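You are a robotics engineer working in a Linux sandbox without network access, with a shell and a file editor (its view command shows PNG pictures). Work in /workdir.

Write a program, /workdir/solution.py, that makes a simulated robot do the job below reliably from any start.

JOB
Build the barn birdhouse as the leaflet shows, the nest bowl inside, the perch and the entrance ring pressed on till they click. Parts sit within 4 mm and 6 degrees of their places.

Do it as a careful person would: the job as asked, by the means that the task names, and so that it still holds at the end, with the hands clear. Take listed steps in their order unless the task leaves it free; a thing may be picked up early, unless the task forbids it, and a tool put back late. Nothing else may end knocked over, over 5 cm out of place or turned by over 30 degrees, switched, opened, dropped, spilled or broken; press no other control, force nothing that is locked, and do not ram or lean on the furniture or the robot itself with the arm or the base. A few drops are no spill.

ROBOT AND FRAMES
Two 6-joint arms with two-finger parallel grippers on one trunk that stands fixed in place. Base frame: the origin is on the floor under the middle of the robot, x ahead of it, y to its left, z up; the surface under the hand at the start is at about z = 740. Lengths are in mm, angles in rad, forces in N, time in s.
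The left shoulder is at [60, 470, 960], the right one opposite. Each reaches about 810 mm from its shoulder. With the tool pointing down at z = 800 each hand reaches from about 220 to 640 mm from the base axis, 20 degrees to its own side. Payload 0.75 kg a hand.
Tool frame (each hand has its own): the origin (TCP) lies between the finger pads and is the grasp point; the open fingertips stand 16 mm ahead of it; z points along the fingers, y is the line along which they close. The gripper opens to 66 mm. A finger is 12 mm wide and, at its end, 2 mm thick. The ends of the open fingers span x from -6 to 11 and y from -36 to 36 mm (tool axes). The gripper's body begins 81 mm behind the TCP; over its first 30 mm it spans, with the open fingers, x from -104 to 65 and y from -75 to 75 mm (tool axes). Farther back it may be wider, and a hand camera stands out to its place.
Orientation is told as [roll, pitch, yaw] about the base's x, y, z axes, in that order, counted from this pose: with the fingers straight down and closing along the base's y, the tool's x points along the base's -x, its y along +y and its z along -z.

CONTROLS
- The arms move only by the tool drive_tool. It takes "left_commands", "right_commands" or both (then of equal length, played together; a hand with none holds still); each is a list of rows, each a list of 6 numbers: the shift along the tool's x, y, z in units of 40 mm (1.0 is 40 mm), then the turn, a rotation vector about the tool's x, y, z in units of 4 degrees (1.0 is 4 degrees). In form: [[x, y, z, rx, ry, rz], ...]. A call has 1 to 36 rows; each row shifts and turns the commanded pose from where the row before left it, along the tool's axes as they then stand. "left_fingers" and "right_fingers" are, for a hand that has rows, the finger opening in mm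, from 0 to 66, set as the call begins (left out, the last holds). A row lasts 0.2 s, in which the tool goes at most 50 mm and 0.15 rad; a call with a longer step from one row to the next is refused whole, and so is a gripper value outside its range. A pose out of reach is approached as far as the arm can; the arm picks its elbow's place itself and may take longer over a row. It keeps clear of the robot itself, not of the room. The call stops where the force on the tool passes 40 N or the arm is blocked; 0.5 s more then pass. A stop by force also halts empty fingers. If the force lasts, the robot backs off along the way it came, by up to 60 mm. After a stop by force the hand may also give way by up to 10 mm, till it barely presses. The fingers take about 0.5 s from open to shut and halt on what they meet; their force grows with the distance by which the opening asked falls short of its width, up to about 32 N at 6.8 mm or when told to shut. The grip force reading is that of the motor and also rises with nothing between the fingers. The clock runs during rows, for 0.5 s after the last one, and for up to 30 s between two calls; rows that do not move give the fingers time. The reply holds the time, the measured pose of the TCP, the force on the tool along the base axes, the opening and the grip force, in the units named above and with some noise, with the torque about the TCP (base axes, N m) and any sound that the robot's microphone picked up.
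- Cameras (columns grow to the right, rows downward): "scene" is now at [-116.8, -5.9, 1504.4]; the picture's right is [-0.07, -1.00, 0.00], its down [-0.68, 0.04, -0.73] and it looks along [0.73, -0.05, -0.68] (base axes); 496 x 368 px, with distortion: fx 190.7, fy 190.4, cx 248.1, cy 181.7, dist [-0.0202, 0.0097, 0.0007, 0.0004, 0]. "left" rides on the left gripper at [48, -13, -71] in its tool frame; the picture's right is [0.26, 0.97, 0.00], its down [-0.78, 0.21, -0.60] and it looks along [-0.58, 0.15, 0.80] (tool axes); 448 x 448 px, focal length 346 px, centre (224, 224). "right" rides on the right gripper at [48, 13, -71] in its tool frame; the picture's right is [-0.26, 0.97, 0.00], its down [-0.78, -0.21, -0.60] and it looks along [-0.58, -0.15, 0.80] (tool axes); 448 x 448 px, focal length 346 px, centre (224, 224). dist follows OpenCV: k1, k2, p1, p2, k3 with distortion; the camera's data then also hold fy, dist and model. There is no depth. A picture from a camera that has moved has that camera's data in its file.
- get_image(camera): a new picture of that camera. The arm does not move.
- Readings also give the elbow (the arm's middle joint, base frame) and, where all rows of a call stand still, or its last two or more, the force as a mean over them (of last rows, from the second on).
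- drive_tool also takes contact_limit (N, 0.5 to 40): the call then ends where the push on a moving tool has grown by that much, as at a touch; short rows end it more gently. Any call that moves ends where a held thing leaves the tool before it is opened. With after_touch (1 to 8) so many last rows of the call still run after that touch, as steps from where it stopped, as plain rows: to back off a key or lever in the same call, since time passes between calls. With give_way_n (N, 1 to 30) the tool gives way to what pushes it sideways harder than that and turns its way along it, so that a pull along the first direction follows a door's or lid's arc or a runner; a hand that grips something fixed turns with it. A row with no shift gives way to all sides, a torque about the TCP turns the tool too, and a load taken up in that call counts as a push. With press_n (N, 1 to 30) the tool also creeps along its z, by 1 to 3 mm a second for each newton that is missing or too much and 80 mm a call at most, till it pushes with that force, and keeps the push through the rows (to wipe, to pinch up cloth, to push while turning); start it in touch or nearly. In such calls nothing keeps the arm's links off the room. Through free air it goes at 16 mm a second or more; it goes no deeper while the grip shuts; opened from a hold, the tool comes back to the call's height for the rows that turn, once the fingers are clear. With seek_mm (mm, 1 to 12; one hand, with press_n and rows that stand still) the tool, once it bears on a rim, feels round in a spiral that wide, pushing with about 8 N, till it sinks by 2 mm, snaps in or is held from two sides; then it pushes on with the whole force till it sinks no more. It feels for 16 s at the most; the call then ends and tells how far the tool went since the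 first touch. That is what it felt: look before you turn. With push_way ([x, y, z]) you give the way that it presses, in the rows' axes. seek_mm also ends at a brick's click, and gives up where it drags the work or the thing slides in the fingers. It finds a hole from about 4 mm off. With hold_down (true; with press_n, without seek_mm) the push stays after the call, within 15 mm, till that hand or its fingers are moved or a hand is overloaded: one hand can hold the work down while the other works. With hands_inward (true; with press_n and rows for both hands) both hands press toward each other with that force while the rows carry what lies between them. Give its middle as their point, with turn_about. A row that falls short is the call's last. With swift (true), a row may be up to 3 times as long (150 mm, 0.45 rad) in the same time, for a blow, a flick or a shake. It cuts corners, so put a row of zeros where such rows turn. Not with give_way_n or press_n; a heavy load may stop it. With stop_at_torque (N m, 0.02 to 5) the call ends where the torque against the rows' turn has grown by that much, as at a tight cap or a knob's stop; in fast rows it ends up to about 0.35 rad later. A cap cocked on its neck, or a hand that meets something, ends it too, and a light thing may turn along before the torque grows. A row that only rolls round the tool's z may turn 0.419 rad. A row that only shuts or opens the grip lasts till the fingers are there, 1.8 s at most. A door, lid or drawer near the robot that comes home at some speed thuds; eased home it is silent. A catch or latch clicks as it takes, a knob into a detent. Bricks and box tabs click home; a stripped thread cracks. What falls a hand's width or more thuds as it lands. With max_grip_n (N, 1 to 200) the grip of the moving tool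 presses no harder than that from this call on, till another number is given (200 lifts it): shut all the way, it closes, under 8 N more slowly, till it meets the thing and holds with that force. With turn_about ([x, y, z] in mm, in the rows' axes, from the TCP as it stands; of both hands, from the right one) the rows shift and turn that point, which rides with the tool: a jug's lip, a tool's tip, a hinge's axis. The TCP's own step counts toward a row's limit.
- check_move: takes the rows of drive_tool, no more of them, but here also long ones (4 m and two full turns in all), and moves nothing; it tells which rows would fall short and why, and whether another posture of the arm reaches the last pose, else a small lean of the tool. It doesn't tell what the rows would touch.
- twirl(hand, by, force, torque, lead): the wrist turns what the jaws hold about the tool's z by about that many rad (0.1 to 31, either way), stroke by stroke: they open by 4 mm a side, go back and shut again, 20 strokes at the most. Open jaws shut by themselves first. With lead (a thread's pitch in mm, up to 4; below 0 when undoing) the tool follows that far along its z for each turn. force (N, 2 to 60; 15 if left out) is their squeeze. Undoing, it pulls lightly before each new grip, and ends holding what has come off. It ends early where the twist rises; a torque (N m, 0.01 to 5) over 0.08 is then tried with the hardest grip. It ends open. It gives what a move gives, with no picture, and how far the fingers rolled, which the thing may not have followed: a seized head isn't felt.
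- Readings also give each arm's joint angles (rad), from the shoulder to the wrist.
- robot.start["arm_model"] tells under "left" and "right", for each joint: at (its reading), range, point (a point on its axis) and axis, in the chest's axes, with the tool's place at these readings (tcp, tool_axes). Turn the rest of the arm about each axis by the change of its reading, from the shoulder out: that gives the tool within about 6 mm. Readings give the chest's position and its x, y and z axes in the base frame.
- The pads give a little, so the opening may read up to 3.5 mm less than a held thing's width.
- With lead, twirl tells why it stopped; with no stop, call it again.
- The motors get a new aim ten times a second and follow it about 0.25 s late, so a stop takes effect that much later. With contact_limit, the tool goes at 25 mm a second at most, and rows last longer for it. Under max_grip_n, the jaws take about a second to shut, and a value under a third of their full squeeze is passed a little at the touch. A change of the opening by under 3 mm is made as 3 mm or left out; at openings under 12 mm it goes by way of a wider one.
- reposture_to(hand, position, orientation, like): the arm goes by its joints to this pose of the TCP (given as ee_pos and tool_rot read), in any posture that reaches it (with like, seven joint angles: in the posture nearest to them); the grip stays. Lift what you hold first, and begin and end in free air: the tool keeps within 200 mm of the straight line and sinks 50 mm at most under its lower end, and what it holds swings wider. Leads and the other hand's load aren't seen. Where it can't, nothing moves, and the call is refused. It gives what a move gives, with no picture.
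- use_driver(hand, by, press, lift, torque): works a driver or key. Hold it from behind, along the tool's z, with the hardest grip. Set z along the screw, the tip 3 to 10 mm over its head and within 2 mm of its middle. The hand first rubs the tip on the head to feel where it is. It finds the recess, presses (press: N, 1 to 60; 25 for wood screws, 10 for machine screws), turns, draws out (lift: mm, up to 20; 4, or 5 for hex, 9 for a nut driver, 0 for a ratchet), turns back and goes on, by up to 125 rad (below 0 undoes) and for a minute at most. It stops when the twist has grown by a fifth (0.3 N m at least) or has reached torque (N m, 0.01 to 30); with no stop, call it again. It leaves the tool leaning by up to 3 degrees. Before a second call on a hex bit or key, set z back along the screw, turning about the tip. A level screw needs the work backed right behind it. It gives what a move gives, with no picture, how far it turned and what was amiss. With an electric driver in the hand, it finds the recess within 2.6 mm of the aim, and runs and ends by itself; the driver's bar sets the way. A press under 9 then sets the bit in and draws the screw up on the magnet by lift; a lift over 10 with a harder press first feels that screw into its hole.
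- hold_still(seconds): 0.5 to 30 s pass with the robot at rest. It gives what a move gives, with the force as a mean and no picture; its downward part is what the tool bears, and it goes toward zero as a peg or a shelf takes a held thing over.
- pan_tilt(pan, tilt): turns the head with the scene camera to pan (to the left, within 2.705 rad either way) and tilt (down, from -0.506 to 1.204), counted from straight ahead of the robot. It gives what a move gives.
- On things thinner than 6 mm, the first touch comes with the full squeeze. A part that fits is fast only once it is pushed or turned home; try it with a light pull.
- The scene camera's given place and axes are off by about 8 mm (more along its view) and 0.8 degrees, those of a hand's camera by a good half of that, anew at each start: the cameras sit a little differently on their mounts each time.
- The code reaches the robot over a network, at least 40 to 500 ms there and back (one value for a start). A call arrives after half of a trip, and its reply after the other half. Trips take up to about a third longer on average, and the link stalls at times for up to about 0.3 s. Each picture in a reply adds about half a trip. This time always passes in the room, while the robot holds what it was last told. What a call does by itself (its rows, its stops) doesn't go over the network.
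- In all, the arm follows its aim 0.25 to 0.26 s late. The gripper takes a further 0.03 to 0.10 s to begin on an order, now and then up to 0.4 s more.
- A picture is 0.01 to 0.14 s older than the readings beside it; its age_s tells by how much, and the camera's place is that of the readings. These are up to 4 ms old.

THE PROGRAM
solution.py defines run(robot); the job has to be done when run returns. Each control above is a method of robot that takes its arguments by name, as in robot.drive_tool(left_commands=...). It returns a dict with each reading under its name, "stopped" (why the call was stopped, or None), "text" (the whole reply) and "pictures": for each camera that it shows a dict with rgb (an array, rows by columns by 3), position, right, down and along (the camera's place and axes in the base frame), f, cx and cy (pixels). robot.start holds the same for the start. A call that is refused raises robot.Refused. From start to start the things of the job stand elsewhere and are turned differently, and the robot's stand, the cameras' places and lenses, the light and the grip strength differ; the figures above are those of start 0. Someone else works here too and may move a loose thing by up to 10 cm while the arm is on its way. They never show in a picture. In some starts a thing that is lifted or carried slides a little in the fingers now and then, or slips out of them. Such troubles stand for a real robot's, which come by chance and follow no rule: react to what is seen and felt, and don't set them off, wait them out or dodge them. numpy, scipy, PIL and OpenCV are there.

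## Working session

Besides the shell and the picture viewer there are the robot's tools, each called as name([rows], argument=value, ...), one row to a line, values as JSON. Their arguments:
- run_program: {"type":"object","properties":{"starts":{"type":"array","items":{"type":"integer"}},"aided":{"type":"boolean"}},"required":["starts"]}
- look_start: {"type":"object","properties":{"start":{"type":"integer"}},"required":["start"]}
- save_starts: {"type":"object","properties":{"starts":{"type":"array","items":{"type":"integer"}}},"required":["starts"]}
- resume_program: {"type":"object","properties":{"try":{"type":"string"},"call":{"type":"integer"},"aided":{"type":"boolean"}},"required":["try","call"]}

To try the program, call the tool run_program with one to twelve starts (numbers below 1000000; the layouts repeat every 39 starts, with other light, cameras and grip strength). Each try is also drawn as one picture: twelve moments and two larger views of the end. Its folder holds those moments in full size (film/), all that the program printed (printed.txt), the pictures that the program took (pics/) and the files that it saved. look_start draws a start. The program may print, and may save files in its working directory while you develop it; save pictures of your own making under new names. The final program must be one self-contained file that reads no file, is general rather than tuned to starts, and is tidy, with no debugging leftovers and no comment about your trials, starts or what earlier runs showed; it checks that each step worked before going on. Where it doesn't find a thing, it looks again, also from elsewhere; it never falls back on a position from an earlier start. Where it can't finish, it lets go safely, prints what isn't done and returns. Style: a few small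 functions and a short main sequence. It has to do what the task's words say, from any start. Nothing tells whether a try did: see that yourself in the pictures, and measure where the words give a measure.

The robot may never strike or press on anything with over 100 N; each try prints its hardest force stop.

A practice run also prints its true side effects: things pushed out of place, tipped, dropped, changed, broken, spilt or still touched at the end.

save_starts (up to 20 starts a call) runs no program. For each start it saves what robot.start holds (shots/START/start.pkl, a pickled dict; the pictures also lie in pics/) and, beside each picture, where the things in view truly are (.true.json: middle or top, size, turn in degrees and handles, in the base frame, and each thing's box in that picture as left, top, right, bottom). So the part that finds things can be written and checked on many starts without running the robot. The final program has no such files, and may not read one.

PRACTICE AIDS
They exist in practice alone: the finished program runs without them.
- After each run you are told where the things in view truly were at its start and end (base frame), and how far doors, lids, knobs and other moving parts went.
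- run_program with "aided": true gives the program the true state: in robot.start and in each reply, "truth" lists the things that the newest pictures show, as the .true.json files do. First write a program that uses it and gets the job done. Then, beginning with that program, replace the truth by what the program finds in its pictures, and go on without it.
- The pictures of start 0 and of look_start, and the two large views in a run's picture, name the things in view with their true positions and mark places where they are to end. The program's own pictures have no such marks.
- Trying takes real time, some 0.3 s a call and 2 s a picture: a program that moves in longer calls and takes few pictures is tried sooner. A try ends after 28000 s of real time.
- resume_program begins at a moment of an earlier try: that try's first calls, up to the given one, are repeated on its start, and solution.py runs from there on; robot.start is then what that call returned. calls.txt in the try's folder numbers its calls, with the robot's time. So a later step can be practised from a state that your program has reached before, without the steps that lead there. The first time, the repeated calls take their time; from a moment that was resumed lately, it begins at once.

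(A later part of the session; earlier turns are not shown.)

```bash
cd /workdir && cat src/s3*.py src/s4*.py
```

```text
# ---------------------------------------------------------------- pictures

# Mean and spread of a paint's log brightness, log(red / green) and log(blue / green) on a face that looks up.
PAINTS = {
    "any": ((4.7, .17, -.25), (.8, .4, .4)),
    "board": ((4.85, .21, -.28), (.27, .045, .05)),
    "table": ((5.15, .15, -.26), (.25, .045, .06)),
    "wood": ((5.12, .19, -.33), (.32, .06, .08)),
    "white": ((5.36, .05, -.1), (.32, .05, .06)),
    "red": ((4.75, 1.05, -.33), (.35, .28, .16)),
    "green": ((4.65, -.49, -.74), (.33, .16, .18)),
    "teal": ((4.75, -.7, .02), (.33, .28, .11)),
    "deep": ((4.05, -.95, .06), (.4, .5, .15)),
    "yellow": ((4.92, .31, -1.08), (.33, .14, .3)),
    "ochre": ((4.2, .35, -.9), (.45, .2, .4)),
    "brown": ((4.48, .32, -.4), (.3, .09, .12)),
    "lining": ((4.3, .21, -.19), (.33, .07, .09)),
    "navy": ((4.38, .02, .05), (.33, .08, .12)),
    "shade": ((4.42, -.05, -.41), (.4, .3, .14)),
    "black": ((4.15, .05, -.07), (.38, .06, .08)),
}
PAINT = {name: i for i, name in enumerate(PAINTS)}
MEAN, SPREAD = np.array(list(PAINTS.values()), np.float32).transpose(1, 0, 2)
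PLAIN = np.array([PAINT[paint] for paint in "any board table white green teal yellow navy lining".split()]
                 + [PAINT[paint] + .5 for paint in "wood red teal yellow brown black".split()])
SIDELONG = np.float32([-.6, .08, -.09])


def expected(paint):
    """A paint's colour. The paint number's fraction grows as its face turns away from the light."""
    whole = np.asarray(paint).astype(int)
    return MEAN[whole] + SIDELONG * np.float32(2 * (paint - whole))[..., None]


def likeness(tint, paint):
    return np.exp(-.25 * (((tint - expected(paint)) / SPREAD[np.asarray(paint).astype(int)]) ** 2).sum(-1))


class Picture:
    """A camera's picture with its lens and the colour features."""

    def __init__(self, data, cast):
        self.rgb = data["rgb"]
        self.size = np.array(self.rgb.shape[1::-1])
        self.focal, self.centre = data["f"], np.array([data["cx"], data["cy"]]) - .5
        axes = np.c_[data["right"], data["down"], data["along"]]
        self.told = pose(Rotation.from_matrix(axes).as_matrix(), data["position"])
        self.light = ((self.rgb / 255) ** 2.2).astype(np.float32)
        red, green, blue = cv2.split(cv2.GaussianBlur(self.rgb.astype(np.float32), (0, 0), .7) + 8)
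        self.tint = np.log(np.dstack([(red + green + blue) / 3, red / green, blue / green])) - np.float32(cast)

    def classes(self):
        """The likeliest paint of each pixel."""
        odds = [likeness(self.tint, paint) ** 2 / SPREAD[int(paint)].prod() for paint in PLAIN]
        return PLAIN.astype(int)[np.argmax(odds, 0)]

    def project(self, points):
        return points[..., :2] / np.maximum(points[..., 2:], 3) * self.focal + self.centre

    def rays(self, pixels):
        flat = (np.asarray(pixels, float) - self.centre) / self.focal
        return np.concatenate([flat, np.ones_like(flat[..., :1])], -1)

    def inside(self, pixels, margin):
        return ((pixels > margin) & (pixels < self.size - 1 - margin)).all(-1)

    def render(self, items, onto=None):
        """Nearness (1 / depth) and paint of each pixel for shapes posed in the camera's frame."""
        near, paints = np.zeros((2, *self.size[::-1]), np.float32) if onto is None else np.array(onto)
        for shape, frame in items:
            for loops, paint in shape.faces:
                loops = [carry(frame, loop) for loop in loops]
                depths, pixels = loops[0][:, 2], [self.project(loop) for loop in loops]
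                low = np.maximum(np.floor(pixels[0].min(0)), 0).astype(int)
                high = np.minimum(np.ceil(pixels[0].max(0)) + 1, self.size).astype(int)
                if depths.max() < 5 or (high <= low).any():
                    continue
                moment = loops[0].T @ np.roll(loops[0], -1, 0)
                normal = (moment - moment.T)[[1, 2, 0], [2, 0, 1]]
                normal /= normal @ loops[0][0] + 1e-9
                dim = np.clip(1.001 + unit(normal) @ self.told[2, :3], 0, 1.3) / 2
                mask = np.zeros((high - low)[::-1], np.uint8)
                cv2.fillPoly(mask, [np.int32((loop - low) * 16) for loop in pixels], 1, shift=4)
                u, v = [(np.arange(low[k], high[k]) - self.centre[k]) * normal[k] / self.focal for k in (0, 1)]
                value = np.clip(u + v[:, None] + normal[2], 1 / depths.max(), 1 / max(depths.min(), 5))
                window = np.s_[low[1]:high[1], low[0]:high[0]]
                front = (mask > 0) & (value > near[window])
                near[window][front], paints[window][front] = value[front], PAINT[paint] + dim
        return near, paints


def sample(image, pixels, way=cv2.INTER_LINEAR):
    pixels = pixels.astype(np.float32)
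    return cv2.remap(image, pixels[..., 0], pixels[..., 1], way, borderMode=cv2.BORDER_REPLICATE)


class Outline:
    """The visible edges of a posed shape, and how well the picture bears them out nearby."""

    def __init__(self, picture, shape, frame, backdrop, most=360):
        near, paints = picture.render([(shape, frame)], backdrop)
        self.shown, self.paints = near > backdrop[0], paints
        points, along, facing = shape.edges.transpose(1, 0, 2)
        seen = carry(frame, points)
        pixels = picture.project(seen)
        tangent = picture.project(carry(frame, points + along * .1)) - pixels
        farthest = sample(cv2.erode(near, np.ones((3, 3))), pixels[None], cv2.INTER_NEAREST)[0]
        keep = (seen[:, 2] > 20) & picture.inside(pixels, 4) & (farthest * (seen[:, 2] - .7) < 1)
        keep &= np.abs((facing @ frame[:3, :3].T * unit(seen)).sum(1)) < .12
        keep &= norm(tangent, axis=1) * seen[:, 2] > .025 * picture.focal
        keep = np.flatnonzero(keep)
        keep = keep[::1 + len(keep) // most]
        self.picture, self.count = picture, len(keep)
        self.points, self.pixels, self.depth = points[keep], pixels[keep], seen[keep, 2]
        self.normal = unit(tangent[keep])[:, ::-1] * [-1, 1]
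        if self.count:
            sides = self.pixels[:, None] + self.normal[:, None] * np.array([[-2.2], [2.2]])
            self.sides = sample(paints, sides, cv2.INTER_NEAREST)
            self.unlike = np.abs(self.sides[:, 0] - self.sides[:, 1]) > .2
        across = (np.c_[self.normal, -(self.normal * picture.rays(self.pixels)[:, :2]).sum(1)]
                  * picture.focal / self.depth[:, None]) @ frame[:3, :3]
        self.slope = np.c_[across, np.cross(self.points, across)]

    def scan(self, reach):
        """Scores half-pixel steps across every edge sample."""
        self.steps = np.arange(-reach - 2.5, reach + 2.51, .5)
        line = self.pixels[:, None] + self.normal[:, None] * self.steps[:, None]
        aside = self.normal[:, None, ::-1] * [1, -1]
        light = sum(sample(self.picture.light, line + k * aside, cv2.INTER_CUBIC) for k in (-1, 0, 1)) / 3
        tint = sample(self.picture.tint, line)
        self.steps = self.steps[5:-5]
        self.rise = norm(light[:, 6:-4] - light[:, 4:-6], axis=2)
        contrast = self.rise / (norm(light[:, 5:-5], axis=2) + .03)
        left, right = self.sides[:, :1], self.sides[:, 1:]
        before, after = tint[:, :-10], tint[:, 10:]
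        fits = (likeness(before, left) + .1) * (likeness(after, right) + .1)
        swapped = likeness(before, right) * likeness(after, left)
        self.score = np.tanh(contrast / .12) ** 2 * fits ** .5 * fits / (fits + swapped * self.unlike[:, None])
        peak = np.zeros_like(self.rise, bool)
        peak[:, 1:-1] = (self.rise[:, 1:-1] >= self.rise[:, 2:]) & (self.rise[:, 1:-1] > self.rise[:, :-2])
        self.score *= peak

    def support(self, offsets, blur):
        """Mean score of each row of pixel offsets, forgiving errors of about blur pixels."""
        soft = self.score.copy()
        for k in range(1, min(int(5 * blur), len(self.steps) - 1) + 1):
            fade = np.exp(-.5 * (k / 2 / blur) ** 2)
            soft[:, k:] = np.maximum(soft[:, k:], self.score[:, :-k] * fade)
            soft[:, :-k] = np.maximum(soft[:, :-k], self.score[:, k:] * fade)
        index = np.clip(np.rint((offsets - self.steps[0]) * 2).astype(int), 0, len(self.steps) - 1)
        return soft[np.arange(self.count), index].mean(-1)

    def nearest(self, offsets, blur):
        """Offset and score of the best edge near the expected offset of every sample."""
        rows = np.arange(self.count)
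        weighed = self.score * np.exp(-.5 * ((self.steps - offsets[:, None]) / blur) ** 2)
        best = np.clip(weighed.argmax(1), 1, len(self.steps) - 2)
        a, b, c = [self.rise[rows, best + k] for k in (-1, 0, 1)]
        fine = np.clip(.25 * (a - c) / np.minimum(a - 2 * b + c, -1e-9), -.25, .25)
        return self.steps[best] + fine, self.score[rows, best]


def search(outline, mean, cover, rng):
    """The likeliest small motion of the shape, by sampling ever more narrowly."""
    centre, width, penalty = mean, cover * 1.3, inv(cover) * .6 / min(outline.count, 120)
    for _ in range(6):
        draws = rng.multivariate_normal(centre, width, 700, method="eigh")
        blur = np.sqrt(np.mean(((outline.slope @ width) * outline.slope).sum(1)))
        value = outline.support(draws @ outline.slope.T, np.clip(blur * .35, .7, 4))
        value -= (((draws - mean) @ penalty) * (draws - mean)).sum(1) * .25
        best = draws[np.argsort(-value)[:25]]
        centre, width = best[:12].mean(0), np.cov(best.T) * .9 + width * .08
        if blur < 1.5:
            break
    return centre


def polish(outline, twist, mean, cover):
    """Least squares on the nearest edges. Gives the motion and the picture's share of the equations."""
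    error = np.hypot(.35, .17 * outline.picture.focal / outline.depth)
    for blur in (2, 1.5, 1, 1):
        found, score = outline.nearest(outline.slope @ twist, blur)
        miss = (found - outline.slope @ twist) / (error * blur * 1.2)
        weight = np.minimum(score * 2, 1) / (1 + miss ** 2) ** 2
        scaled = outline.slope.T * weight / error ** 2 / max(1, weight.sum() / 40)
        matrix, vector = scaled @ outline.slope, scaled @ found
        twist = np.linalg.solve(matrix + inv(cover), vector + inv(cover) @ mean)
    contrast = norm(np.diff(expected(outline.sides), axis=1)[:, 0] / [.7, .4, .4], axis=1)
    telling = np.clip(contrast ** 2, .15, 1)
    return twist, matrix, vector, (score * np.exp(-.25 * miss ** 2)) @ telling / telling.sum()


class Fit:
    """A shape's pose in the camera's frame, refined on the picture from an uncertain guess."""

    def __init__(self, picture, shape, guess, cover, backdrop, start=np.zeros(6)):
        self.frame, self.quality, self.count, self.surprise, self.fill = guess @ to_pose(start), 0, 0, 0, 0
        rng, width = np.random.default_rng(0), cover / (8 if start.any() else 1)
        for turn in range(3):
            outline = Outline(picture, shape, self.frame, backdrop)
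            self.count = outline.count
            if outline.count < 8:
                self.quality = 0
                return
            doubt = np.sqrt(((outline.slope @ width) * outline.slope).sum(1))
            outline.scan(int(np.clip(np.percentile(doubt, 90) * 3 + 3, 4, 40)))
            mean = to_twist(inv(self.frame) @ guess)
            twist = search(outline, np.zeros(6), width, rng) if doubt.mean() > .8 else np.zeros(6)
            twist, self.matrix, vector, self.quality = polish(outline, twist, mean, cover)
            self.vector = vector - self.matrix @ twist
            self.frame = self.frame @ to_pose(twist)
            moved = np.abs(outline.slope @ twist).mean()
            width = inv(inv(cover) + self.matrix / (1 + moved ** 2 * 4))
            if moved < .7:
                break
        self.fill = likeness(picture.tint[outline.shown], outline.paints[outline.shown]).sum() / (outline.shown.sum() + 1)
        offset = to_twist(inv(guess) @ self.frame)
        self.surprise = np.sqrt(offset @ inv(cover) @ offset)

# ---------------------------------------------------------------- the arms' kinematics

HANDS = ("left", "right")
OTHER = dict(zip(HANDS, HANDS[::-1]))
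SHOULDER = {"left": np.array([60, 470, 959.9]), "right": np.array([60, -470, 959.9])}
UPPER, FORE, HAND = 305.94, 300, 199.7
DOWN = np.diag([-1., 1, -1])
PAD = np.array([3.8, 0, 10])
# Joints: heading, upper arm from the vertical, elbow bend, forearm roll, wrist bend, tool roll.
LOWEST = np.array([-2, -1.2, .47, -2.95, .25, -2.95])
HIGHEST = np.array([2, 1.37, 2.5, 2.95, 2.1, 2.95])
LEVERS = np.array([500, 500, 350, 150, 200, 60])
# Spheres (x, y, z, radius) round the gripper's rail, its camera housings and the wrist.
BODY = np.array([(x, y, -88, 22) for x in (-12, 10) for y in (-62, -37, -12, 12, 37, 62)] + [
    (x, y, z, 22) for x, z in ((-103, -112), (-78, -121), (-48, -121)) for y in (-14, 14)] + [
    (52, -14, -78, 19), (52, 14, -78, 19), (30, 0, -90, 20), (-6, 0, -118, 36), (0, 0, -160, 37), (0, 0, -200, 38)], float)


def swivel(axis, angles):
    cross = np.cross(np.eye(3), axis)
    angles = np.asarray(angles)[..., None, None]
    return np.eye(3) + np.sin(angles) * cross + (1 - np.cos(angles)) * (cross @ cross)


def chain(hand, joints):
    """Orientations of the six links, and the places of elbow and wrist."""
    links = list(itertools.accumulate(
        [swivel(axis, joints[..., k]) for k, axis in enumerate((Z, Y, Y, Z, Y, Z))], np.matmul))
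    elbow = SHOULDER[hand] + links[1][..., 2] * UPPER
    return links, elbow, elbow + links[2][..., 2] * FORE


def forward(hand, joints):
    links, _, wrist = chain(hand, joints)
    tool = np.zeros(joints.shape[:-1] + (4, 4)) + EYE
    tool[..., :3, :3], tool[..., :3, 3] = links[5], wrist + links[5][..., 2] * HAND
    return tool


def backward(hand, tool):
    tool = np.asarray(tool)
    x, y, z = np.moveaxis(tool[..., :3, 3] - tool[..., :3, 2] * HAND - SHOULDER[hand], -1, 0)
    bend = np.arccos(np.clip((x * x + y * y + z * z - UPPER ** 2 - FORE ** 2) / (2 * UPPER * FORE), -1, 1))
    heading = np.arctan2(y, x)
    lift = np.arctan2(np.hypot(x, y), z) - np.arctan2(FORE * np.sin(bend), UPPER + FORE * np.cos(bend))
    rest = swivel(Y, -lift - bend) @ swivel(Z, -heading) @ tool[..., :3, :3]
    return np.stack([heading, lift, bend, np.arctan2(rest[..., 1, 2], rest[..., 0, 2]),
                     np.arccos(np.clip(rest[..., 2, 2], -1, 1)),
                     np.arctan2(rest[..., 2, 1], -rest[..., 2, 0])], -1)


def screws(hand, joints):
    """Motion of the tool (at the base frame's origin) for a small turn of each joint."""
    links, elbow, wrist = chain(hand, joints)
    axes = np.array([link[:, k] for link, k in zip(links, (2, 1, 1, 2, 1, 2))])
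    return np.c_[np.cross([SHOULDER[hand]] * 2 + [elbow] + [wrist] * 3, axes), axes].T


def leeway(joints):
    """How far the joints are from their limits; negative when out of reach."""
    return np.minimum(joints - LOWEST, HIGHEST - joints).min(-1)


def spheres(hand, joints, opening):
    """Centres and radii of spheres that cover an arm, for rows of joint angles."""
    fingers = np.vstack([finger_section(opening, side, z) for side in (-1, 1) for z in (16, 8, 0, -10, -22, -36, -52, -70)])
    links, elbow, wrist = chain(hand, joints)
    local = np.vstack([fingers, BODY[:, :3]]) + [0, 0, HAND]
    arm = [wrist + (elbow - wrist) * share for share in (.17, .35, .55, .77, 1)]
    centres = np.concatenate([wrist[:, None] + local @ links[5].transpose(0, 2, 1), np.stack(arm, 1)], 1)
    return centres, np.r_[np.where(fingers[:, 2] > 12, -2.5, 0), BODY[:, 3], 36, 38, 38, 38, 45]
```

```bash
cd /workdir && cat src/s5*.py src/s6*.py
```

```text
# ---------------------------------------------------------------- what is where

JOINT_DOUBT = np.array([.015, .008, .01, .035, .03, .035])
TRUNK = [(shift(-60, 0, 805), np.array([230, 600, 35]))] + [
    (shift(*SHOULDER[hand][:2], 920), np.array([75, 75, 90])) for hand in HANDS]


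class World:
    """A Kalman filter over the joints' zero errors, the cameras' mounts and the poses of all things."""

    def __init__(self):
        names = [*HANDS, "left eye", "right eye", "scene eye", *SHAPES]
        self.slot = {name: slice(6 * i, 6 * i + 6) for i, name in enumerate(names)}
        self.state, self.cover = np.zeros(6 * len(names)), np.zeros((6 * len(names),) * 2)
        self.parent, self.base, self.read, self.opening, self.blocked = {}, {}, {}, {}, []
        for hand in HANDS:
            self.cover[self.slot[hand], self.slot[hand]] = np.diag(JOINT_DOUBT ** 2)

    def put(self, name, parent, frame, cover, twist=0):
        slot = self.slot[name]
        self.parent[name], self.base[name], self.state[slot] = parent, frame, twist
        self.cover[slot] = self.cover[:, slot] = 0
        self.cover[slot, slot] = cover

    def loosen(self, name, cover):
        self.cover[self.slot[name], self.slot[name]] += cover

    def slack(self, name):
        """How a thing may have slid: in the fingers, in its seat or on the board."""
        holder = self.parent[name]
        if holder in HANDS:
            move, cover = adjoint(self.pose(holder, name) @ shift(PAD)), spread((1, .2, 1), (1.5, 2, .6))
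        elif "wall" in name or "gable" in name or holder == "board" and name in RACKED:
            move, cover = adjoint(shift(0, 0, SHAPES[name].boxes[:, 0, 2].min() + 8)), spread(.3, (1, .4, .3))
        else:
            move = adjoint(pose(self.pose(name, holder)[:3, :3].T))
            cover = spread((.35, 1, .35), .6) if holder == "floor" else spread((1, 1, .1), (.1, .1, .8))
        return move @ cover @ move.T

    def slacken(self, name, scale=1):
        """Allows for a small slide since the last look; a mounted part stays near its seat."""
        if self.parent[name] == "floor":
            for values in (self.state, self.cover, self.cover.T):
                values[self.slot[name]] *= .8
        self.loosen(name, self.slack(name) * scale ** 2)

    def tried(self, tools):
        """Which of these tool poses are near one that was tried in vain."""
        misses = [norm((tools - vain)[..., :3, :] * [60, 60, 60, 1], axis=(-2, -1)) for vain in self.blocked]
        return np.min([np.full(tools.shape[:-2], np.inf), *misses], 0) < 22

    def forget(self, name):
        self.parent.pop(name, None)

    def known(self):
        return [name for name in SHAPES if name in self.parent and self.parent[name] in (None, *HANDS, *self.parent)]

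    def joints(self, hand):
        return self.read[hand] + self.state[self.slot[hand]]

    def shape(self, name):
        return fingers_shape(self.opening[name]) if name in HANDS else SHAPES[name]

    def locate(self, name):
        """The pose in the base frame, and how it moves with the state."""
        slope = np.zeros((6, len(self.state)))
        if name is None:
            return EYE, slope
        if name in HANDS:
            slope[:, self.slot[name]] = screws(name, self.joints(name))
            return forward(name, self.joints(name)), slope
        frame, slope = self.locate(self.parent[name])
        frame = frame @ self.base[name] @ to_pose(self.state[self.slot[name]])
        slope[:, self.slot[name]] = adjoint(frame)
        return frame, slope

    def pose(self, name, within=None):
        return inv(self.locate(within)[0]) @ self.locate(name)[0]

    def relate(self, name, within):
        (frame, slope), (outer, outer_slope) = self.locate(name), self.locate(within)
        return inv(outer) @ frame, adjoint(inv(frame)) @ (slope - outer_slope)

    def doubt(self, name, within):
        slope = self.relate(name, within)[1]
        return slope @ self.cover @ slope.T + spread(.12, .07)

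    def fuse(self, name, eye, fit):
        start = self.state.copy()
        for _ in range(3):
            frame, slope = self.relate(name, eye)
            miss = to_twist(inv(frame) @ fit.frame) + slope @ (self.state - start)
            gain = self.cover @ slope.T @ inv(np.eye(6) + fit.matrix @ self.doubt(name, eye))
            self.state = start + gain @ (fit.matrix @ miss + fit.vector)
        self.cover -= gain @ fit.matrix @ slope @ self.cover
        self.cover = (self.cover + self.cover.T) / 2

    def obstacles(self, ignore=(), ground=True):
        """Inverse poses and half sizes of all boxes, with or without the board's top."""
        boxes = list(TRUNK)
        for name in self.known():
            if name not in ignore:
                frame = self.pose(name)
                boxes += [(frame @ shift(box.mean(0)), (box[1] - box[0]) / 2)
                          for box in SHAPES[name].boxes[name == "board" and not ground:]]
        return inv(np.array([frame for frame, _ in boxes])), np.array([half for _, half in boxes])


def distances(points, obstacles, ground=True):
    """Distance of each point from the nearest box or the table; negative inside."""
    frames, halves = obstacles
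    flat = points.reshape(-1, 3).astype(np.float32)
    out = flat[:, 2] - TABLE * ground
    for frame, half in zip(frames.astype(np.float32), halves.astype(np.float32)):
        beyond = np.abs(flat @ frame[:3, :3].T + frame[:3, 3]) - half
        outside = np.maximum(beyond, 0)
        inside = np.minimum(np.maximum(np.maximum(beyond[:, 0], beyond[:, 1]), beyond[:, 2]), 0)
        out = np.minimum(out, np.sqrt(np.einsum("ij,ij->i", outside, outside)) + inside)
    return out.reshape(points.shape[:-1])


class Room:
    """The free space for one arm, with the other arm and all things as they stand."""

    def __init__(self, world, hand, ignore=(), rival=None):
        self.hand, other = hand, OTHER[hand]
        self.obstacles = world.obstacles(ignore)
        centres, radii = spheres(other, np.array([world.joints(other) if rival is None else rival]), world.opening[other])
        self.rival = centres[0], np.maximum(radii, 5)

    def free(self, points):
        centres, radii = self.rival
        apart = cdist(points.reshape(-1, 3), centres)
        apart -= radii
        return np.minimum(distances(points, self.obstacles), apart.min(1).reshape(points.shape[:-1]))

    def clearance(self, joints, opening, load=None, nimble=1):
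        """Least clearance of the arm and of the points that it carries, for each row of joint angles.

        That of the fingers, which need less, counts nimble times."""
        joints = np.atleast_2d(joints)
        centres, radii = spheres(self.hand, joints, opening)
        if load is not None:
            tools = forward(self.hand, joints)
            centres = np.concatenate([centres, load @ tools[:, :3, :3].transpose(0, 2, 1) + tools[:, None, :3, 3]], 1)
            radii = np.r_[radii, np.zeros(len(load))]
        return ((self.free(centres) - radii) * np.where(radii > 0, 1, nimble)).min(1)

# ---------------------------------------------------------------- moving an arm

PARK = {"left": np.array([-.25, -.45, 1.95, 0, 1.45, 0]), "right": np.array([.25, -.45, 1.95, 0, 1.45, 0])}
DRAG = np.array([2.5, 16.8, 6.6, 2.3, 3.6, 2.6]) / 1000
ROW_UNITS = np.repeat([40, np.radians(4)], 3)
OPEN = 66
GRIPPING, WEIGHTS = shift(PAD) @ spin(X, 180), np.array([1, 1, .3, 18, 18, 18])


def read_pose(reply, hand):
    turn = Rotation.from_euler("xyz", reply[hand + "_tool_rot"]).as_matrix()
    return pose(turn @ DOWN, reply[hand + "_ee_pos"])


def rows_between(first, second, mm):
    """Joint rows from the first posture (left out) to the second, about mm apart."""
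    count = 1 + int(np.abs((second - first) * LEVERS.clip(300)).max() / mm)
    return np.linspace(first, second, count + 1)[1:]


def route(room, start, goal, opening, load=None, margin=22):
    """Postures joined by straight joint moves that keep clear of everything."""
    ends = np.minimum(room.clearance([start, goal], opening, load) - 2, margin)

    def passable(first, second):
        rows = rows_between(first, second, 22)
        need = [end + .1 * norm((rows - joints) * LEVERS, axis=1) for end, joints in zip(ends, (start, goal))]
        need = np.minimum(np.minimum(*need), margin)
        return all((room.clearance(rows[k::3], opening, load) >= need[k::3]).all() for k in range(min(3, len(rows)))[::-1])

    def raised(joints):
        tool = forward(room.hand, joints)
        ways = [Z * 60, Z * 140, Z * 50 - tool[:3, 2] * 50, Z * 110 - tool[:3, 2] * 90, -tool[:3, 2] * 70]
        return [*backward(room.hand, [shift(way) @ tool for way in ways]), joints - [0, .15, 0, 0, 0, 0],
                joints - [0, .4, -.15, 0, 0, 0]]

    rng = np.random.default_rng(0)
    vias = raised(start) + raised(goal) + [PARK[room.hand]]
    vias += [start + (goal - start) * rng.uniform(0, 1, 6) + rng.normal([0, -.3, .1, 0, 0, 0], .25) for _ in range(30)]
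    vias = [via for via in vias if leeway(via) > 0 and room.clearance(via, opening, load)[0] > 8]
    nodes = np.array([start, goal] + vias)
    length = norm((nodes[:, None] - nodes) * LEVERS, axis=2) + 40
    queue, done = [(length[0, 1], 0, [0])], set()
    while queue:
        _, cost, way = heapq.heappop(queue)
        if way[-1] in done or len(way) > 1 and not passable(nodes[way[-2]], nodes[way[-1]]):
            continue
        if way[-1] == 1:
            return nodes[way]
        done.add(way[-1])
        for node in set(range(len(nodes))) - done:
            total = cost + length[way[-1], node]
            heapq.heappush(queue, (total + length[node, 1], total, way + [node]))
    if margin > 8:
        return route(room, start, goal, opening, load, margin - 8)
    raise Trouble(f"the {room.hand} arm finds no free way")


class Arm:
    """Drives one arm in true joint angles, making up for the friction in its soft joints."""

    def __init__(self, robot, world, hand):
        self.robot, self.world, self.hand = robot, world, hand
        self.sag, self.drag, self.sense = np.array([0, -.004, -.001, 0, 0, 0]), DRAG, np.zeros(6)
        self.command, self.load = read_pose(robot.start, hand), None
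        self.note(robot.start)
        self.aim = self.joints()

    def joints(self):
        return self.world.joints(self.hand)

    def tool(self):
        return forward(self.hand, self.joints())

    def note(self, reply):
        for hand in HANDS:
            self.world.read[hand] = backward(hand, read_pose(reply, hand))
            self.world.opening[hand] = reply[hand + "_gripper_width"]
        self.reply = reply

    def send(self, commands, fingers=None):
        """Plays rows of commanded joint angles."""
        zero = self.joints() - self.world.read[self.hand]
        poses, rows = [self.command], []
        for target in forward(self.hand, np.atleast_2d(commands) - zero):
            mm, degrees = gap(poses[-1], target)
            for left in range(1 + int(max(mm / 46, degrees / 8.2)), 0, -1):
                rows.append(np.rint(to_twist(inv(poses[-1]) @ target) / left / ROW_UNITS * 400) / 400)
                poses.append(poses[-1] @ to_pose(rows[-1] * ROW_UNITS))
        grip = {} if fingers is None else {self.hand + "_fingers": float(fingers)}
        self.heard = ""
        for first in range(0, len(rows), 36):
            chunk = np.array(rows[first:first + 36]).tolist()
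            self.note(self.robot.drive_tool(**{self.hand + "_commands": chunk}, **grip))
            self.heard += str(self.reply.get("heard", ""))
            self.command = poses[first + len(chunk)]
            if self.reply["stopped"]:
                self.command, self.aim = read_pose(self.reply, self.hand), self.joints()
                self.sense = np.zeros(6)
                raise Trouble(f"the {self.hand} arm was stopped")
            if "out of reach" in self.reply["text"]:
                self.command, self.aim = read_pose(self.reply, self.hand), self.joints()
                raise Trouble(f"the {self.hand} arm fell short")

    def lead(self, joints):
        """The command that takes the joints on to these angles, across their dead bands."""
        moving = np.abs(joints - self.aim) * LEVERS > .2
        self.sense, self.aim = np.where(moving, [np.sign(joints - self.aim), joints], [self.sense, self.aim])
        return joints + self.sag + self.sense * self.drag

    def learn(self, goal):
        """Corrects sag and drag by where the joints came to rest after a free move."""
        short = np.clip(goal - self.joints(), -.02, .02)
        self.sag = self.sag + short * [.35, .6, .4, .35, .35, .3]
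        self.drag = np.clip(self.drag + np.clip(short * self.sense, -.004, .004) * .1, DRAG * .4, DRAG * 1.7)

    def follow(self, rows, fingers=None, free=True):
        """Plays rows of joint angles. A move in touch goes on from the last aim, a free one from where the arm is."""
        if free:
            self.aim, self.sense = self.joints(), np.zeros(6)
        commands = [self.lead(joints) for joints in rows]
        self.send(commands + commands[-1:], fingers)
        if free:
            self.learn(rows[-1])

    def supple(self, tools, tip, weights):
        """Joint rows for tool poses with the sticky shoulder at rest; the other joints keep the tip on its way."""
        rows = backward(self.hand, tools)
        slope = weights[:, None] * (adjoint(inv(tools[-1] @ tip)) @ screws(self.hand, rows[-1]))
        way = np.insert(-np.linalg.lstsq(np.delete(slope, 1, 1), slope[:, 1], rcond=None)[0], 1, 1)
        give = .04 / np.abs(way).max()
        return rows + np.outer(np.clip(self.joints()[1] - rows[:, 1], -give, give), way)

    def settle(self, tool, within, tip=GRIPPING, weights=WEIGHTS):
        """Runs up to a pose along the tip's axis, again and again till the tip (in the tool's frame) is in place."""
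        def miss(joints):
            return to_twist(inv(tool @ tip) @ forward(self.hand, joints) @ tip)
        tools = np.array([tool @ tip @ shift(0, 0, back) @ inv(tip) for back in (4, 4, 2, 0)])
        for limit in within * np.linspace(1, 1.8, 7):
            rows = self.supple(tools, tip, weights)
            resting = norm(miss(rows[-1]) * weights) < limit * .6 and abs(rows[-1, 1] - self.joints()[1]) < .0003
            self.follow(rows if resting else backward(self.hand, tools[-1:]))
            log('      settle', int(resting), miss(self.joints()) * [1, 1, 1, 57, 57, 57], round(1000 * (self.joints() - backward(self.hand, tool))[1], 1))
            if norm(miss(self.joints()) * weights) < limit * (resting or within > .7) or norm(miss(self.joints())[:3]) > 7:
                return

    def line(self, tool, mm):
        distance, degrees = gap(self.tool(), tool)
        count = 1 + int(max(distance, degrees * 3) / mm)
        rows = backward(self.hand, [between(self.tool(), tool, (k + 1) / count) for k in range(count)])
        if leeway(rows).min() < -.07 or np.abs(np.diff(np.r_[[self.joints()], rows], axis=0)).max() > .6:
            raise Trouble(f"the {self.hand} arm can't go straight there")
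        return rows

    def glide(self, tool, mm=10, fingers=None, free=True):
        self.follow(self.line(tool, mm), fingers, free)

    def haul(self, way):
        """Draws what the hand grips along a way, leading the soft arm by as much as it takes."""
        start, lead = self.tool(), np.zeros(3)
        for _ in range(9):
            miss = start[:3, 3] + way - self.tool()[:3, 3]
            log('      haul', miss, lead, self.reply[self.hand + '_ft_force'])
            if miss @ unit(way) < 4:
                return
            leads = np.linspace(lead, lead + unit(miss) * min(norm(miss), 16), 6)[1:]
            self.follow(backward(self.hand, [shift(lead) @ start for lead in leads]), free=False)
            lead = leads[-1]

    def carried(self):
        return carry(self.world.pose(self.load, self.hand), HULLS[self.load]) if self.load else None

    def travel(self, goal, fingers=None):
        """Goes round everything to a posture; after a stop by force it goes on more slowly."""
        opening = max(self.world.opening[self.hand], fingers or 0)
        for pace in np.array([1, .5, .3]) * {None: 38, "floor": 20}.get(self.load, 28):
            way = route(Room(self.world, self.hand, [self.load]), self.joints(), goal, opening, self.carried())
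            rows = np.vstack([rows_between(a, b, pace * min(a[2], b[2], 1)) for a, b in zip(way, way[1:])])
            braking = [rows[-2] * (1 - share) + rows[-1] * share for share in (.65, .9, 1)] if len(rows) > 1 else rows
            with contextlib.suppress(Trouble):
                return self.follow(np.vstack([rows[:-1], braking]), fingers)
        raise Trouble(f"the {self.hand} arm is held up")

    def park(self):
        if norm((self.joints() - PARK[self.hand]) * LEVERS) > 40:
            self.travel(PARK[self.hand])

    def grip(self, opening):
        self.aim, self.sense = self.joints(), np.zeros(6)
        self.send([self.aim + self.sag] * 4, opening)
        return self.world.opening[self.hand]


HULLS = {name: shape.hull() for name, shape in SHAPES.items() if name != "board"}
```

```bash
cd /workdir && cat src/s7*.py src/s8*.py
```

```text
# ---------------------------------------------------------------- looking and finding

def rests(lift, step, span, lying=EYE):
    return [shift(0, 0, lift) @ spin(Z, yaw) @ lying for yaw in range(0, span, step)]


# For things that lie about: their paint, the area it shows (mm2) and the ways they may rest.
LOOSE = {
    "board": ("red", (5000, 90000), [EYE]),
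    "floor": ("green", (2500, 45000), rests(26, 15, 360)),
    "bowl": ("brown", (500, 5000), rests(0, 1, 1)),
    "ring": ("white", (300, 2600), rests(6, 1, 1)),
    "perch": ("yellow", (130, 900), rests(6.5, 15, 360, spin(Y, 90))),
    "beam": ("white", (700, 7500), rests(4, 10, 180) + rests(7, 10, 360, spin(Y, 90))),
    "cupola": ("white", (300, 2600), rests(0, 15, 90)),
    "hat": ("teal", (400, 3000), rests(0, 15, 180)),
}
STOCK = joined({name: RACKED[name] for name in RACKED if "wall" in name or "gable" in name})
REACH = np.repeat([1, 60], 3)


class Eyes:
    """Takes pictures and keeps the world up to date with them."""

    def __init__(self, robot, world):
        self.robot, self.world = robot, world
        self.cast = {camera: np.zeros(3) for camera in (*HANDS, "scene")}
        self.mount = {}
        for hand in HANDS:
            self.mount[hand] = inv(read_pose(robot.start, hand)) @ Picture(robot.start["pictures"][hand], 0).told
            world.put(hand + " eye", hand, self.mount[hand], spread(4.5, .45))

    def take(self, camera):
        world = self.world
        self.picture = Picture(self.robot.get_image(camera=camera)["pictures"][camera], self.cast[camera])
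        self.eye = camera + " eye"
        if camera in HANDS:
            world.read[camera] = backward(camera, self.picture.told @ inv(self.mount[camera]))
        else:
            world.put(self.eye, None, self.picture.told, spread(7, .8))
        bare = self.backdrop(None)[1].astype(int) == PAINT["board"]
        if bare.sum() > 8000:
            self.cast[camera] += (np.median(self.picture.tint[bare], 0) - MEAN[PAINT["board"]]) * [.15, .4, .4]

    def backdrop(self, without):
        """Rendering of everything known but one thing."""
        world, view = self.world, inv(self.world.pose(self.eye))
        names = [name for name in world.known() + list(HANDS) if name != without]
        near, paints = self.picture.render([(world.shape(name), view @ world.pose(name)) for name in names])
        for hand in HANDS:
            centres, radii = spheres(hand, world.joints(hand)[None], 0)
            for centre, radius in zip(carry(view, centres[0]), radii * .9):
                if radius > 0 and centre[2] > radius * 1.5:
                    place = tuple(self.picture.project(centre).astype(int).tolist())
                    cv2.circle(near, place, int(radius * self.picture.focal / centre[2]), 1 / centre[2], -1)
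        return near, paints

    def fit(self, name, backdrop, shape=None, slack=0, start=np.zeros(6)):
        return Fit(self.picture, shape or self.world.shape(name), self.world.pose(name, self.eye),
                   self.world.doubt(name, self.eye) + slack, backdrop, start)

    def measure(self, name, far=True):
        """Refines a thing's pose on the last picture, if need be allowing for a far slip. False if it isn't there."""
        backdrop, slack, trials = self.backdrop(name), self.world.slack(name), []
        sizes, ways = np.linalg.eigh(slack * np.outer(REACH, REACH))
        starts = [ways[:, k] * sizes[k] ** .5 * share / REACH for k in (-1, -2) for share in (4, -4)]
        tries = [(0, .28, np.zeros(6)), (2.5, .4, np.zeros(6))] + [(6, .46, start) for start in [np.zeros(6), *starts]]
        for scale, least, start in tries[:None if far else 1]:
            fit = self.fit(name, backdrop, slack=slack * scale ** 2, start=start)
            sound = fit.count >= (50 if scale else 20) and fit.fill > .3 and fit.surprise < 7
            trials.append(((fit.quality - least) * sound, -len(trials), fit, scale))
            if max(trials)[0] > (.16 if len(trials) < 3 else .05) or trials[0][2].count < 12:
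                break
        margin, _, fit, scale = max(trials)
        self.last, self.scale = fit, _
        if margin > 0:
            self.world.loosen(name, slack * scale ** 2)
            self.world.fuse(name, self.eye, fit)
        return margin > 0

    def in_view(self, name):
        centre = carry(self.world.pose(name, self.eye), SHAPES[name].boxes[0].mean(0))
        return 30 < centre[2] < 480 and self.picture.inside(self.picture.project(centre), 0)

    def measure_all(self, names):
        return [name for name in names if name != "board" and self.in_view(name) and self.measure(name, far=False)]

    def ground(self, pixel, z):
        camera = self.world.pose(self.eye)
        ray = camera[:3, :3] @ self.picture.rays(pixel)
        return camera[:3, 3] + ray * (z - camera[2, 3]) / min(ray[2], -.05)

    def blobs(self, name, backdrop):
        """Patches of a thing's paint that nothing known accounts for."""
        paint, (least, most), _ = LOOSE[name]
        taken = cv2.dilate(np.uint8(backdrop[1] >= PAINT["wood"]), np.ones((5, 5))) > 0
        mask = np.uint8((self.picture.classes == PAINT[paint]) & ~taken)
        mask = cv2.morphologyEx(mask, cv2.MORPH_OPEN, np.ones((2, 2)))
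        merged = cv2.dilate(mask, np.ones((13, 13) if name in ("board", "floor") else (3, 3)))
        count, labels = cv2.connectedComponents(merged)
        found = []
        for blob in [(labels == k) & (mask > 0) for k in range(1, count) if (labels == k).sum() > 25]:
            place = self.ground(np.argwhere(blob).mean(0)[::-1], BOARD + 15)
            area = blob.sum() * (carry(inv(self.world.pose(self.eye)), place)[2] / self.picture.focal) ** 2
            if least < area < most and 190 < place[0] < 800 and -720 < place[1] < 560:
                found.append((area, place, blob))
        return sorted(found, key=lambda item: -item[0])[:5]

    def overlay(self, name, shape, frame, blob, backdrop):
        """Slides a resting shape under a blob. Gives how well the two agree, and the pose."""
        view, middle, agree = inv(self.world.pose(self.eye)), np.argwhere(blob).mean(0)[::-1], 0
        for _ in range(2):
            near, paints = self.picture.render([(shape, view @ frame)], backdrop)
            shown = (paints.astype(int) == PAINT[LOOSE[name][0]]) & (near > backdrop[0])
            shown &= (paints % 1 < .25) | (LOOSE[name][0] != "white")
            if not shown.any():
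                return 0, frame
            centre = np.argwhere(shown).mean(0)[::-1]
            frame = shift(self.ground(middle, BOARD + 15) - self.ground(centre, BOARD + 15)) @ frame
            shown = np.roll(shown, np.rint(middle - centre).astype(int), (1, 0))
            agree = (shown & blob).sum() / (shown | blob).sum()
        return agree, frame

    def rest(self, name, frame, mm, degrees):
        """Notes a thing as lying on the board, on the table, or tilted over the board's edge."""
        sink, tilt, ground = .4, .3, "board" if name == "floor" else None
        if name not in ("board", "floor"):
            beyond = (np.abs(carry(inv(self.world.pose("board")) @ frame, HULLS[name])[:, :2]) - [170, 400]).max(1)
            drop = 6 if beyond.min() > 4 else 2 if beyond.max() > -4 else 0
            frame = shift(0, 0, BOARD - drop - carry(frame, HULLS[name])[:, 2].min()) @ frame
            sink, tilt, ground = (2.5, 8, None) if drop == 2 else (.7, .7, None if drop else "board")
        turn = adjoint(pose(frame[:3, :3].T))
        cover = turn @ spread((mm, mm, sink), (tilt, tilt, degrees)) @ turn.T
        self.world.put(name, ground, inv(self.world.pose(ground)) @ frame, cover)

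    def spot(self, name):
        """Searches the whole of the last picture for a loose thing. One that isn't found keeps its last place."""
        world = self.world
        former = world.pose(name) if name in world.parent else None
        mounted = {part: world.base[part] for part, holder in world.parent.items() if holder == name}
        shape = STOCK if name == "board" else joined({name: EYE, **mounted})
        world.forget(name)
        backdrop, trials = self.backdrop(name), []
        for _, place, blob in self.blobs(name, backdrop):
            if name not in ("board", "floor") and (blob[[1, -2]].any() or blob[:, [1, -2]].any()):
                continue
            starts = [shift(place[:2] - (name == "board") * np.array([80, 250]), BOARD) @ rest for rest in LOOSE[name][2]]
            laid = sorted([self.overlay(name, shape, start, blob, backdrop) for start in starts], key=lambda item: -item[0])
            for agree, frame in laid[:6]:
                if agree > max(.3, laid[0][0] * .6):
                    self.rest(name, frame, 15 if name in ("board", "floor") else 6, 2 if name == "board" else 8)
                    fit = self.fit(name, backdrop, shape)
                    whole = self.picture.inside(self.picture.project(carry(fit.frame, shape.edges[:, 0])), 0).mean()
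                    sure = min(1, fit.count / 40, whole / .8, fit.fill / .55)
                    trials.append((fit.quality * sure + agree * .15, fit, frame))
                    world.forget(name)
        score, fit, frame = max(trials, key=lambda trial: trial[0], default=(0, None, None))
        if score > .45:
            self.rest(name, frame, 25, 12)
            world.fuse(name, self.eye, fit)
        elif former is not None:
            self.rest(name, former, 8, 4)
        return score > .45

    def glimpses(self, name):
        """Places on the last picture where a thing that isn't found may be."""
        return [place for _, place, _ in self.blobs(name, self.backdrop(name))[:2]]

# ---------------------------------------------------------------- grasps, places and plans

BACK_OFF, RACK_OPENING = 45, 46
LEANS = (-55, -45, -35, -20, 0, 10, 20, 30, 38, 45)


def holds(points, leans=LEANS, yaws=(0,), liked=20, base=EYE):
    """Tool poses in a part's frame that close along its y and lean about it, with a cost for each."""
    return [(base @ spin(Z, yaw) @ pose(DOWN, point) @ spin(Y, lean) @ shift(-PAD), abs(lean - liked) / 15 + .7 * k)
            for yaw in yaws for k, point in enumerate(points) for lean in leans]


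class Part:
    """How a part is held, and where and how it goes in. Place and mouth are in the floor's frame.

    Spare grasps serve only to move the part about on the board."""

    def __init__(self, width, grasps, alike, place, mouth, depth, half, play=24, lift=32, spare=()):
        self.width, self.opening, self.lift = width, min(width + play, OPEN), lift
        self.grasps, self.costs = map(np.array, zip(*grasps, *spare))
        self.spare = np.arange(len(self.grasps)) >= len(grasps)
        self.alike = np.array([spin(Z, yaw) for yaw in range(0, 360, alike)])
        self.place, self.mouth, self.depth, self.half = place, mouth, depth, np.array(half)


def wall_part(x):
    grasps = holds([(5, 0, 86), (25, 0, 86)], range(10, 71, 10), liked=40)
    return Part(8, grasps, 180, shift(x, 0, 0) @ spin(Z, 90), shift(x, 0, 0), TAB, (4, 28))


def gable_part(y, alike):
    grasps = holds([(29, 0, 104), (42, 0, 96)], range(10, 81, 10), range(0, alike, 180), 45)
    return Part(8, grasps, alike, shift(0, y, 0), shift(0, y, 0), TAB, (36, 4), play=30)


def panel_part(side):
    def on_slope(along, out):
        x, z = EAVE + along * UPHILL + out * OUTWARD
        return shift(side * x, 0, z) @ spin(Y, side * SLOPE)
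    grasps = holds([(69, 0, 14), (69, 0, 0)], range(30, 91, 10), liked=55)
    place = on_slope(20.65, 4) @ spin(Y, -side * 90) @ spin(Z, 90)
    return Part(8, grasps, 180, place, on_slope(24.85, 11), 11, (8, 58))


def on_front(out, z):
    return shift(0, -58 - out, z) @ UPRIGHT


def on_ridge(z, yaw=0):
    return shift(0, 0, NOTCH + z) @ spin(Z, yaw)


CROSSWISE = spin(Z, 90)
PARTS = {
    "floor": Part(29, holds([(0, -33.3, -2), (0, 33.3, -2)], LEANS[2:-1], range(0, 360, 90), 10), 360, EYE, EYE, 0, (0, 0), play=11, lift=45),
    "bowl": Part(52, holds([(0, 0, 24)]) + holds([(0, 0, 28)], (-60, -55, 35), liked=0), 10, shift(0, 0, -14), EYE, 14, (21, 21)),
    "far wall": wall_part(54), "near wall": wall_part(-54),
    "flower gable": gable_part(54, 180), "front gable": gable_part(-54, 360),
    "perch": Part(13, holds([(8, 0, 2.5)], (30, 38), (0,), 38, spin(Y, -90))
                  + holds([(-8, 0, 2.5)], (-55, -48), (180,), 0, spin(Y, -90)), 15,
                  on_front(18, PEG), on_front(8.8, PEG), 8.8, (3, 3),
                  spare=holds([(0, 0, 2.5)], LEANS[2:], (0, 180), 10, spin(Y, -90))),
    "ring": Part(48, holds([(0, 0, 2.5)], liked=0), 15, on_front(6, HOLE), on_front(6, HOLE), 6, (17, 17)),
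    "beam": Part(13, holds([(x, 0, 15) for x in (0, 25, -25, 50, -50)], base=CROSSWISE), 180,
                 on_ridge(0), on_ridge(11), 11, (7, 58), spare=holds([(2.5, 0, 33)], (35, 45, 55, 68, 80), liked=0)),
    "first panel": panel_part(1), "second panel": panel_part(-1),
    "cupola": Part(28, holds([(0, 0, 17)]), 90, on_ridge(24), on_ridge(35), 11, (5, 5)),
    "hat": Part(26, holds([(0, 0, 16.5)], yaws=(0, 90)), 180, on_ridge(52), on_ridge(59), 7, (5, 5)),
    "vane": Part(49, holds([(0, 1, 31)], base=CROSSWISE) + holds([(0, -1, 31)], base=inv(CROSSWISE)), 360,
                 on_ridge(75.5, 180), on_ridge(75.5), 12.7, (6, 3)),
}


GABLES = ["flower gable", "front gable"]
ROOF = ["beam", "first panel", "second panel", "cupola", "hat", "vane"]
HOSTS = {"perch": GABLES[1:], "ring": GABLES[1:], "beam": GABLES, "first panel": GABLES, "second panel": GABLES,
         "cupola": ["beam"], "hat": ["cupola"], "vane": ["hat"]}
# For the parts that click: the middle of the squeeze, how far the fingers stay back from it, their opening,
# their width at the click, and the leans.
PINCHES = {"perch": ((0, -73, PEG), 7, OPEN, 43, [15]), "ring": ((0, -61, HOLE), 21, 42, 19, range(-50, 51, 5))}
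RING_HOLD = unit((-.24, .34, .91))


def pinching(world, name, hands):
    """The hand and the tool's pose on the floor for squeezing a part home against the front gable."""
    (point, short, opening, _, leans), options = PINCHES[name], []
    for hand, (grasp, cost) in itertools.product(hands, holds([(0, 0, 0)], leans, (0, 180), 50, shift(point))):
        grasp = grasp @ shift(0, 0, -short)
        tool = world.pose("floor") @ grasp
        joints = backward(hand, [tool @ shift(0, 0, -back) for back in range(0, 61, 10)])
        room = Room(world, hand, [name] + GABLES[1:] * (name == "perch"), PARK[OTHER[hand]] if len(hands) > 1 else None)
        value = min(leeway(joints).min() * 60, room.clearance(joints, opening).min() * 2, 3)
        options += [(value - cost - 4 * world.tried(tool), len(options), hand, grasp)] * int(value > -4)
    if not options:
        raise Trouble(f"there is no room to press the {name} on")
    log('pinching', max(options)[:3])
    return max(options)[2:]


def ease(world, name, frame, way=Z * 30, rough=False):
    """How much room (mm) there is to hold a part at a pose, by hand, like pose and grasp; negative if none."""
    part, values = PARTS[name], []
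    tools = (frame @ part.alike)[:, None] @ part.grasps
    for hand in HANDS:
        joints = backward(hand, np.stack([tools, tools @ shift(0, 0, -BACK_OFF), shift(way) @ tools], 2))
        value = np.minimum(leeway(joints).min(2) * 80, 12)
        if not rough and (value > 0).any():
            room = Room(world, hand, [name], PARK[OTHER[hand]])
            clear = room.clearance(joints[value > 0].reshape(-1, 6), part.opening, nimble=3)
            value[value > 0] = np.minimum(value[value > 0], clear.reshape(-1, 3).min(1))
        value[world.tried(tools)] = -1
        awkward = (joints[:, :, 0, [3, 5]] ** 2).sum(-1) / 30 + np.maximum(1.1 - joints[..., 2].min(2), 0)
        values.append(value / (1 + awkward))
    return np.array(values)


def ease_at_place(world, name, site):
    """The ease of putting a part in. The ring is held so that the other hand gets at it."""
    part = PARTS[name]
    way = (site @ part.mouth)[:3, 2] * (part.depth + 15)
    askew = ((part.place @ part.alike)[:, None] @ part.grasps)[..., :3, 0] @ RING_HOLD < .98
    return np.where(part.spare | askew & (name == "ring"), -20, ease(world, name, site @ part.place, way))


class Move:
    """The easiest hand and grasp for carrying a part, from the ease at both ends."""

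    def __init__(self, name, picking, placing):
        part, value = PARTS[name], np.minimum(picking.max(1), placing.max(1))
        side, grasp = np.unravel_index((value - part.costs + 20 * (value > 1) + 10 * (value > 2.5)).argmax(), value.shape)
        like = part.alike[picking[side, :, grasp].argmax()]
        self.ease, self.hand, self.grasp = value[side, grasp], HANDS[side], like @ part.grasps[grasp]
        self.turn = part.alike[placing[side, :, grasp].argmax()] @ inv(like)


def foreseen(world, name, site):
    """The world as it should be when a part's turn comes."""
    future = copy.deepcopy(world)
    for earlier in itertools.takewhile(lambda other: other != name, PARTS):
        future.put(earlier, None, site @ PARTS[earlier].place, 0)
    return future


def mounting(world, name, site):
    future = foreseen(world, name, site)
    return Move(name, ease(future, name, future.pose(name)), ease_at_place(future, name, site))


def crowded(world, name, rest, stands, margin):
    """Whether anything is within the margin round a part that rests on the board at each of these stands."""
    flat = carry(rest, HULLS[name])
    spans = zip(flat.min(0)[:2] - margin + 8, flat.max(0)[:2] + margin - 8)
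    grid = level(list(itertools.product(*[np.linspace(a, b, 2 + int((b - a) / 16)) for a, b in spans])), 9)
    points = grid @ stands[:, :3, :3].transpose(0, 2, 1) + stands[:, None, :3, 3]
    return distances(points, world.obstacles([name], ground=False), ground=False).min(1) < 8


def resting_places(world, name, rest, site):
    """Free poses on the board for a loose part."""
    spots = np.array([shift(x, y, 0) for x in range(-140, 141, 20) for y in range(-375, 376, 25)])
    yaws = np.array([spin(Z, yaw) for yaw in range(0, 1 if name in ("bowl", "ring") else 360, 30)])
    stands = (spots[:, None] @ yaws).reshape(-1, 4, 4)
    corners = np.array(list(itertools.product(*carry(rest, SHAPES[name].boxes[0]).T)))
    corners = corners @ stands[:, :3, :3].transpose(0, 2, 1) + stands[:, None, :3, 3]
    stands = world.pose("board") @ stands[(np.abs(corners[..., :2]) < [190 if name == "floor" else 162, 392]).all((1, 2))]
    if name == "floor":
        return stands[~crowded(world, name, rest, stands, 10)] @ rest
    stands = stands[~crowded(world, name, rest, stands, 16)]
    return stands[~crowded(foreseen(world, name, site), name, rest, stands, 16)] @ rest


def relays(world, name, rest, site, goal):
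    """Moves to resting places, each with the lesser of its own ease and that of going on to the goal."""
    source, future = world.pose(name), foreseen(world, name, site)
    picking, near, ranked = ease(world, name, source), site if name == "floor" else source, []
    for frame in sorted(resting_places(world, name, rest, site), key=lambda frame: np.dot(gap(frame, near), (1, .5)))[:900]:
        there = ease(world, name, frame, rough=True).max(1)
        first, second = np.minimum(picking.max(1), there).max(), np.minimum(there, goal.max(1)).max()
        if first > 1:
            ranked.append((-min(first, second, 8), len(ranked), frame))
    for _, rank, frame in sorted(ranked)[:60]:
        move = Move(name, picking, ease(world, name, frame))
        if move.ease > 1:
            value = min(move.ease, Move(name, ease(future, name, frame), goal).ease)
            yield value, -rank, move, frame @ move.turn
            if value > 6:
                return


def relay(world, name, site):
    """A move to a resting place from which a part gets on more easily. Gives the move and the pose."""
    goal = ease_at_place(foreseen(world, name, site), name, site)
    options = list(relays(world, name, LOOSE[name][2][0], site, goal))
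    if not options and name == "beam":
        raising = np.where(PARTS[name].spare & (PARTS[name].costs < 4), 12, -20) + 0 * goal
        options = list(relays(world, name, shift(0, 0, 7) @ spin(Y, 90), site, raising))
    if not options:
        raise Trouble(f"the {name} is out of reach")
    return max(options)[2:]


def handle(world, racks, way):
    """The hand and the tool's pose on the board for sliding the board along a way by one of these racks."""
    options = []
    for rack, hand in itertools.product(racks, HANDS):
        base, end = shift(RACKED[rack][:2, 3], 0) @ CROSSWISE, RACKS[rack][1] / 2 - 12
        grasps, costs = map(np.array, zip(*holds([(0, 0, 10), (end, 0, 10)], LEANS[4:], (0, 180), 20, base)))
        tools, room = world.pose("board") @ grasps, Room(world, hand, rival=PARK[OTHER[hand]])
        joints = backward(hand, np.stack([tools, shift(way * 1.6) @ tools, tools @ shift(0, 0, -BACK_OFF)], 1))
        for grasp, cost, rows in zip(grasps, costs, joints):
            clear = room.clearance(rows[::2], RACK_OPENING).min()
            options.append((min(leeway(rows).min() * 40, clear * 4, 14) - cost, len(options), hand, grasp))
    if max(options)[0] < 0:
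        raise Trouble("the board can't be moved")
    return max(options)[2:]


VIEWS = np.array([spin(Z, azimuth) @ spin(Y, 90 + elevation) @ spin(Z, roll) for azimuth in range(0, 360, 15)
                  for elevation in (12, 25, 38, 50, 62, 75) for roll in range(0, 360, 30)])


def vantages(world, hand, point, distance, wish, unlike=(), ignore=()):
    """Postures with a free view of a point, best first: along the wished direction, and unlike earlier ones."""
    reaches = [shift(point) @ VIEWS @ shift(0, 0, -distance * scale) for scale in (1, 1.3)]
    cameras = np.vstack(reaches) @ spin(X, -11)
    joints = backward(hand, cameras @ inv(world.pose(hand + " eye", hand)))
    cost = norm(unit(point - cameras[:, :3, 3]) - unit(wish), axis=1) * norm(wish) * 1500
    cost += norm((joints - world.joints(hand)) * LEVERS, axis=1) * .4 + np.repeat([0, 250], len(VIEWS))
    if len(unlike):
        cost -= norm((joints[:, None] - unlike) * [1.5, 1.5, 1.5, 1, 1.5, .6], axis=2).min(1) * 500
    room, sight = Room(world, hand), Room(world, hand, ignore)
    for k in sorted(np.flatnonzero(leeway(joints) > .06), key=cost.__getitem__):
        ray = point + np.outer(np.linspace(25, distance * .8, 20), unit(cameras[k, :3, 3] - point))
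        if sight.free(ray).min() > 4 and room.clearance(joints[k], OPEN)[0] > 28:
            yield joints[k]
```

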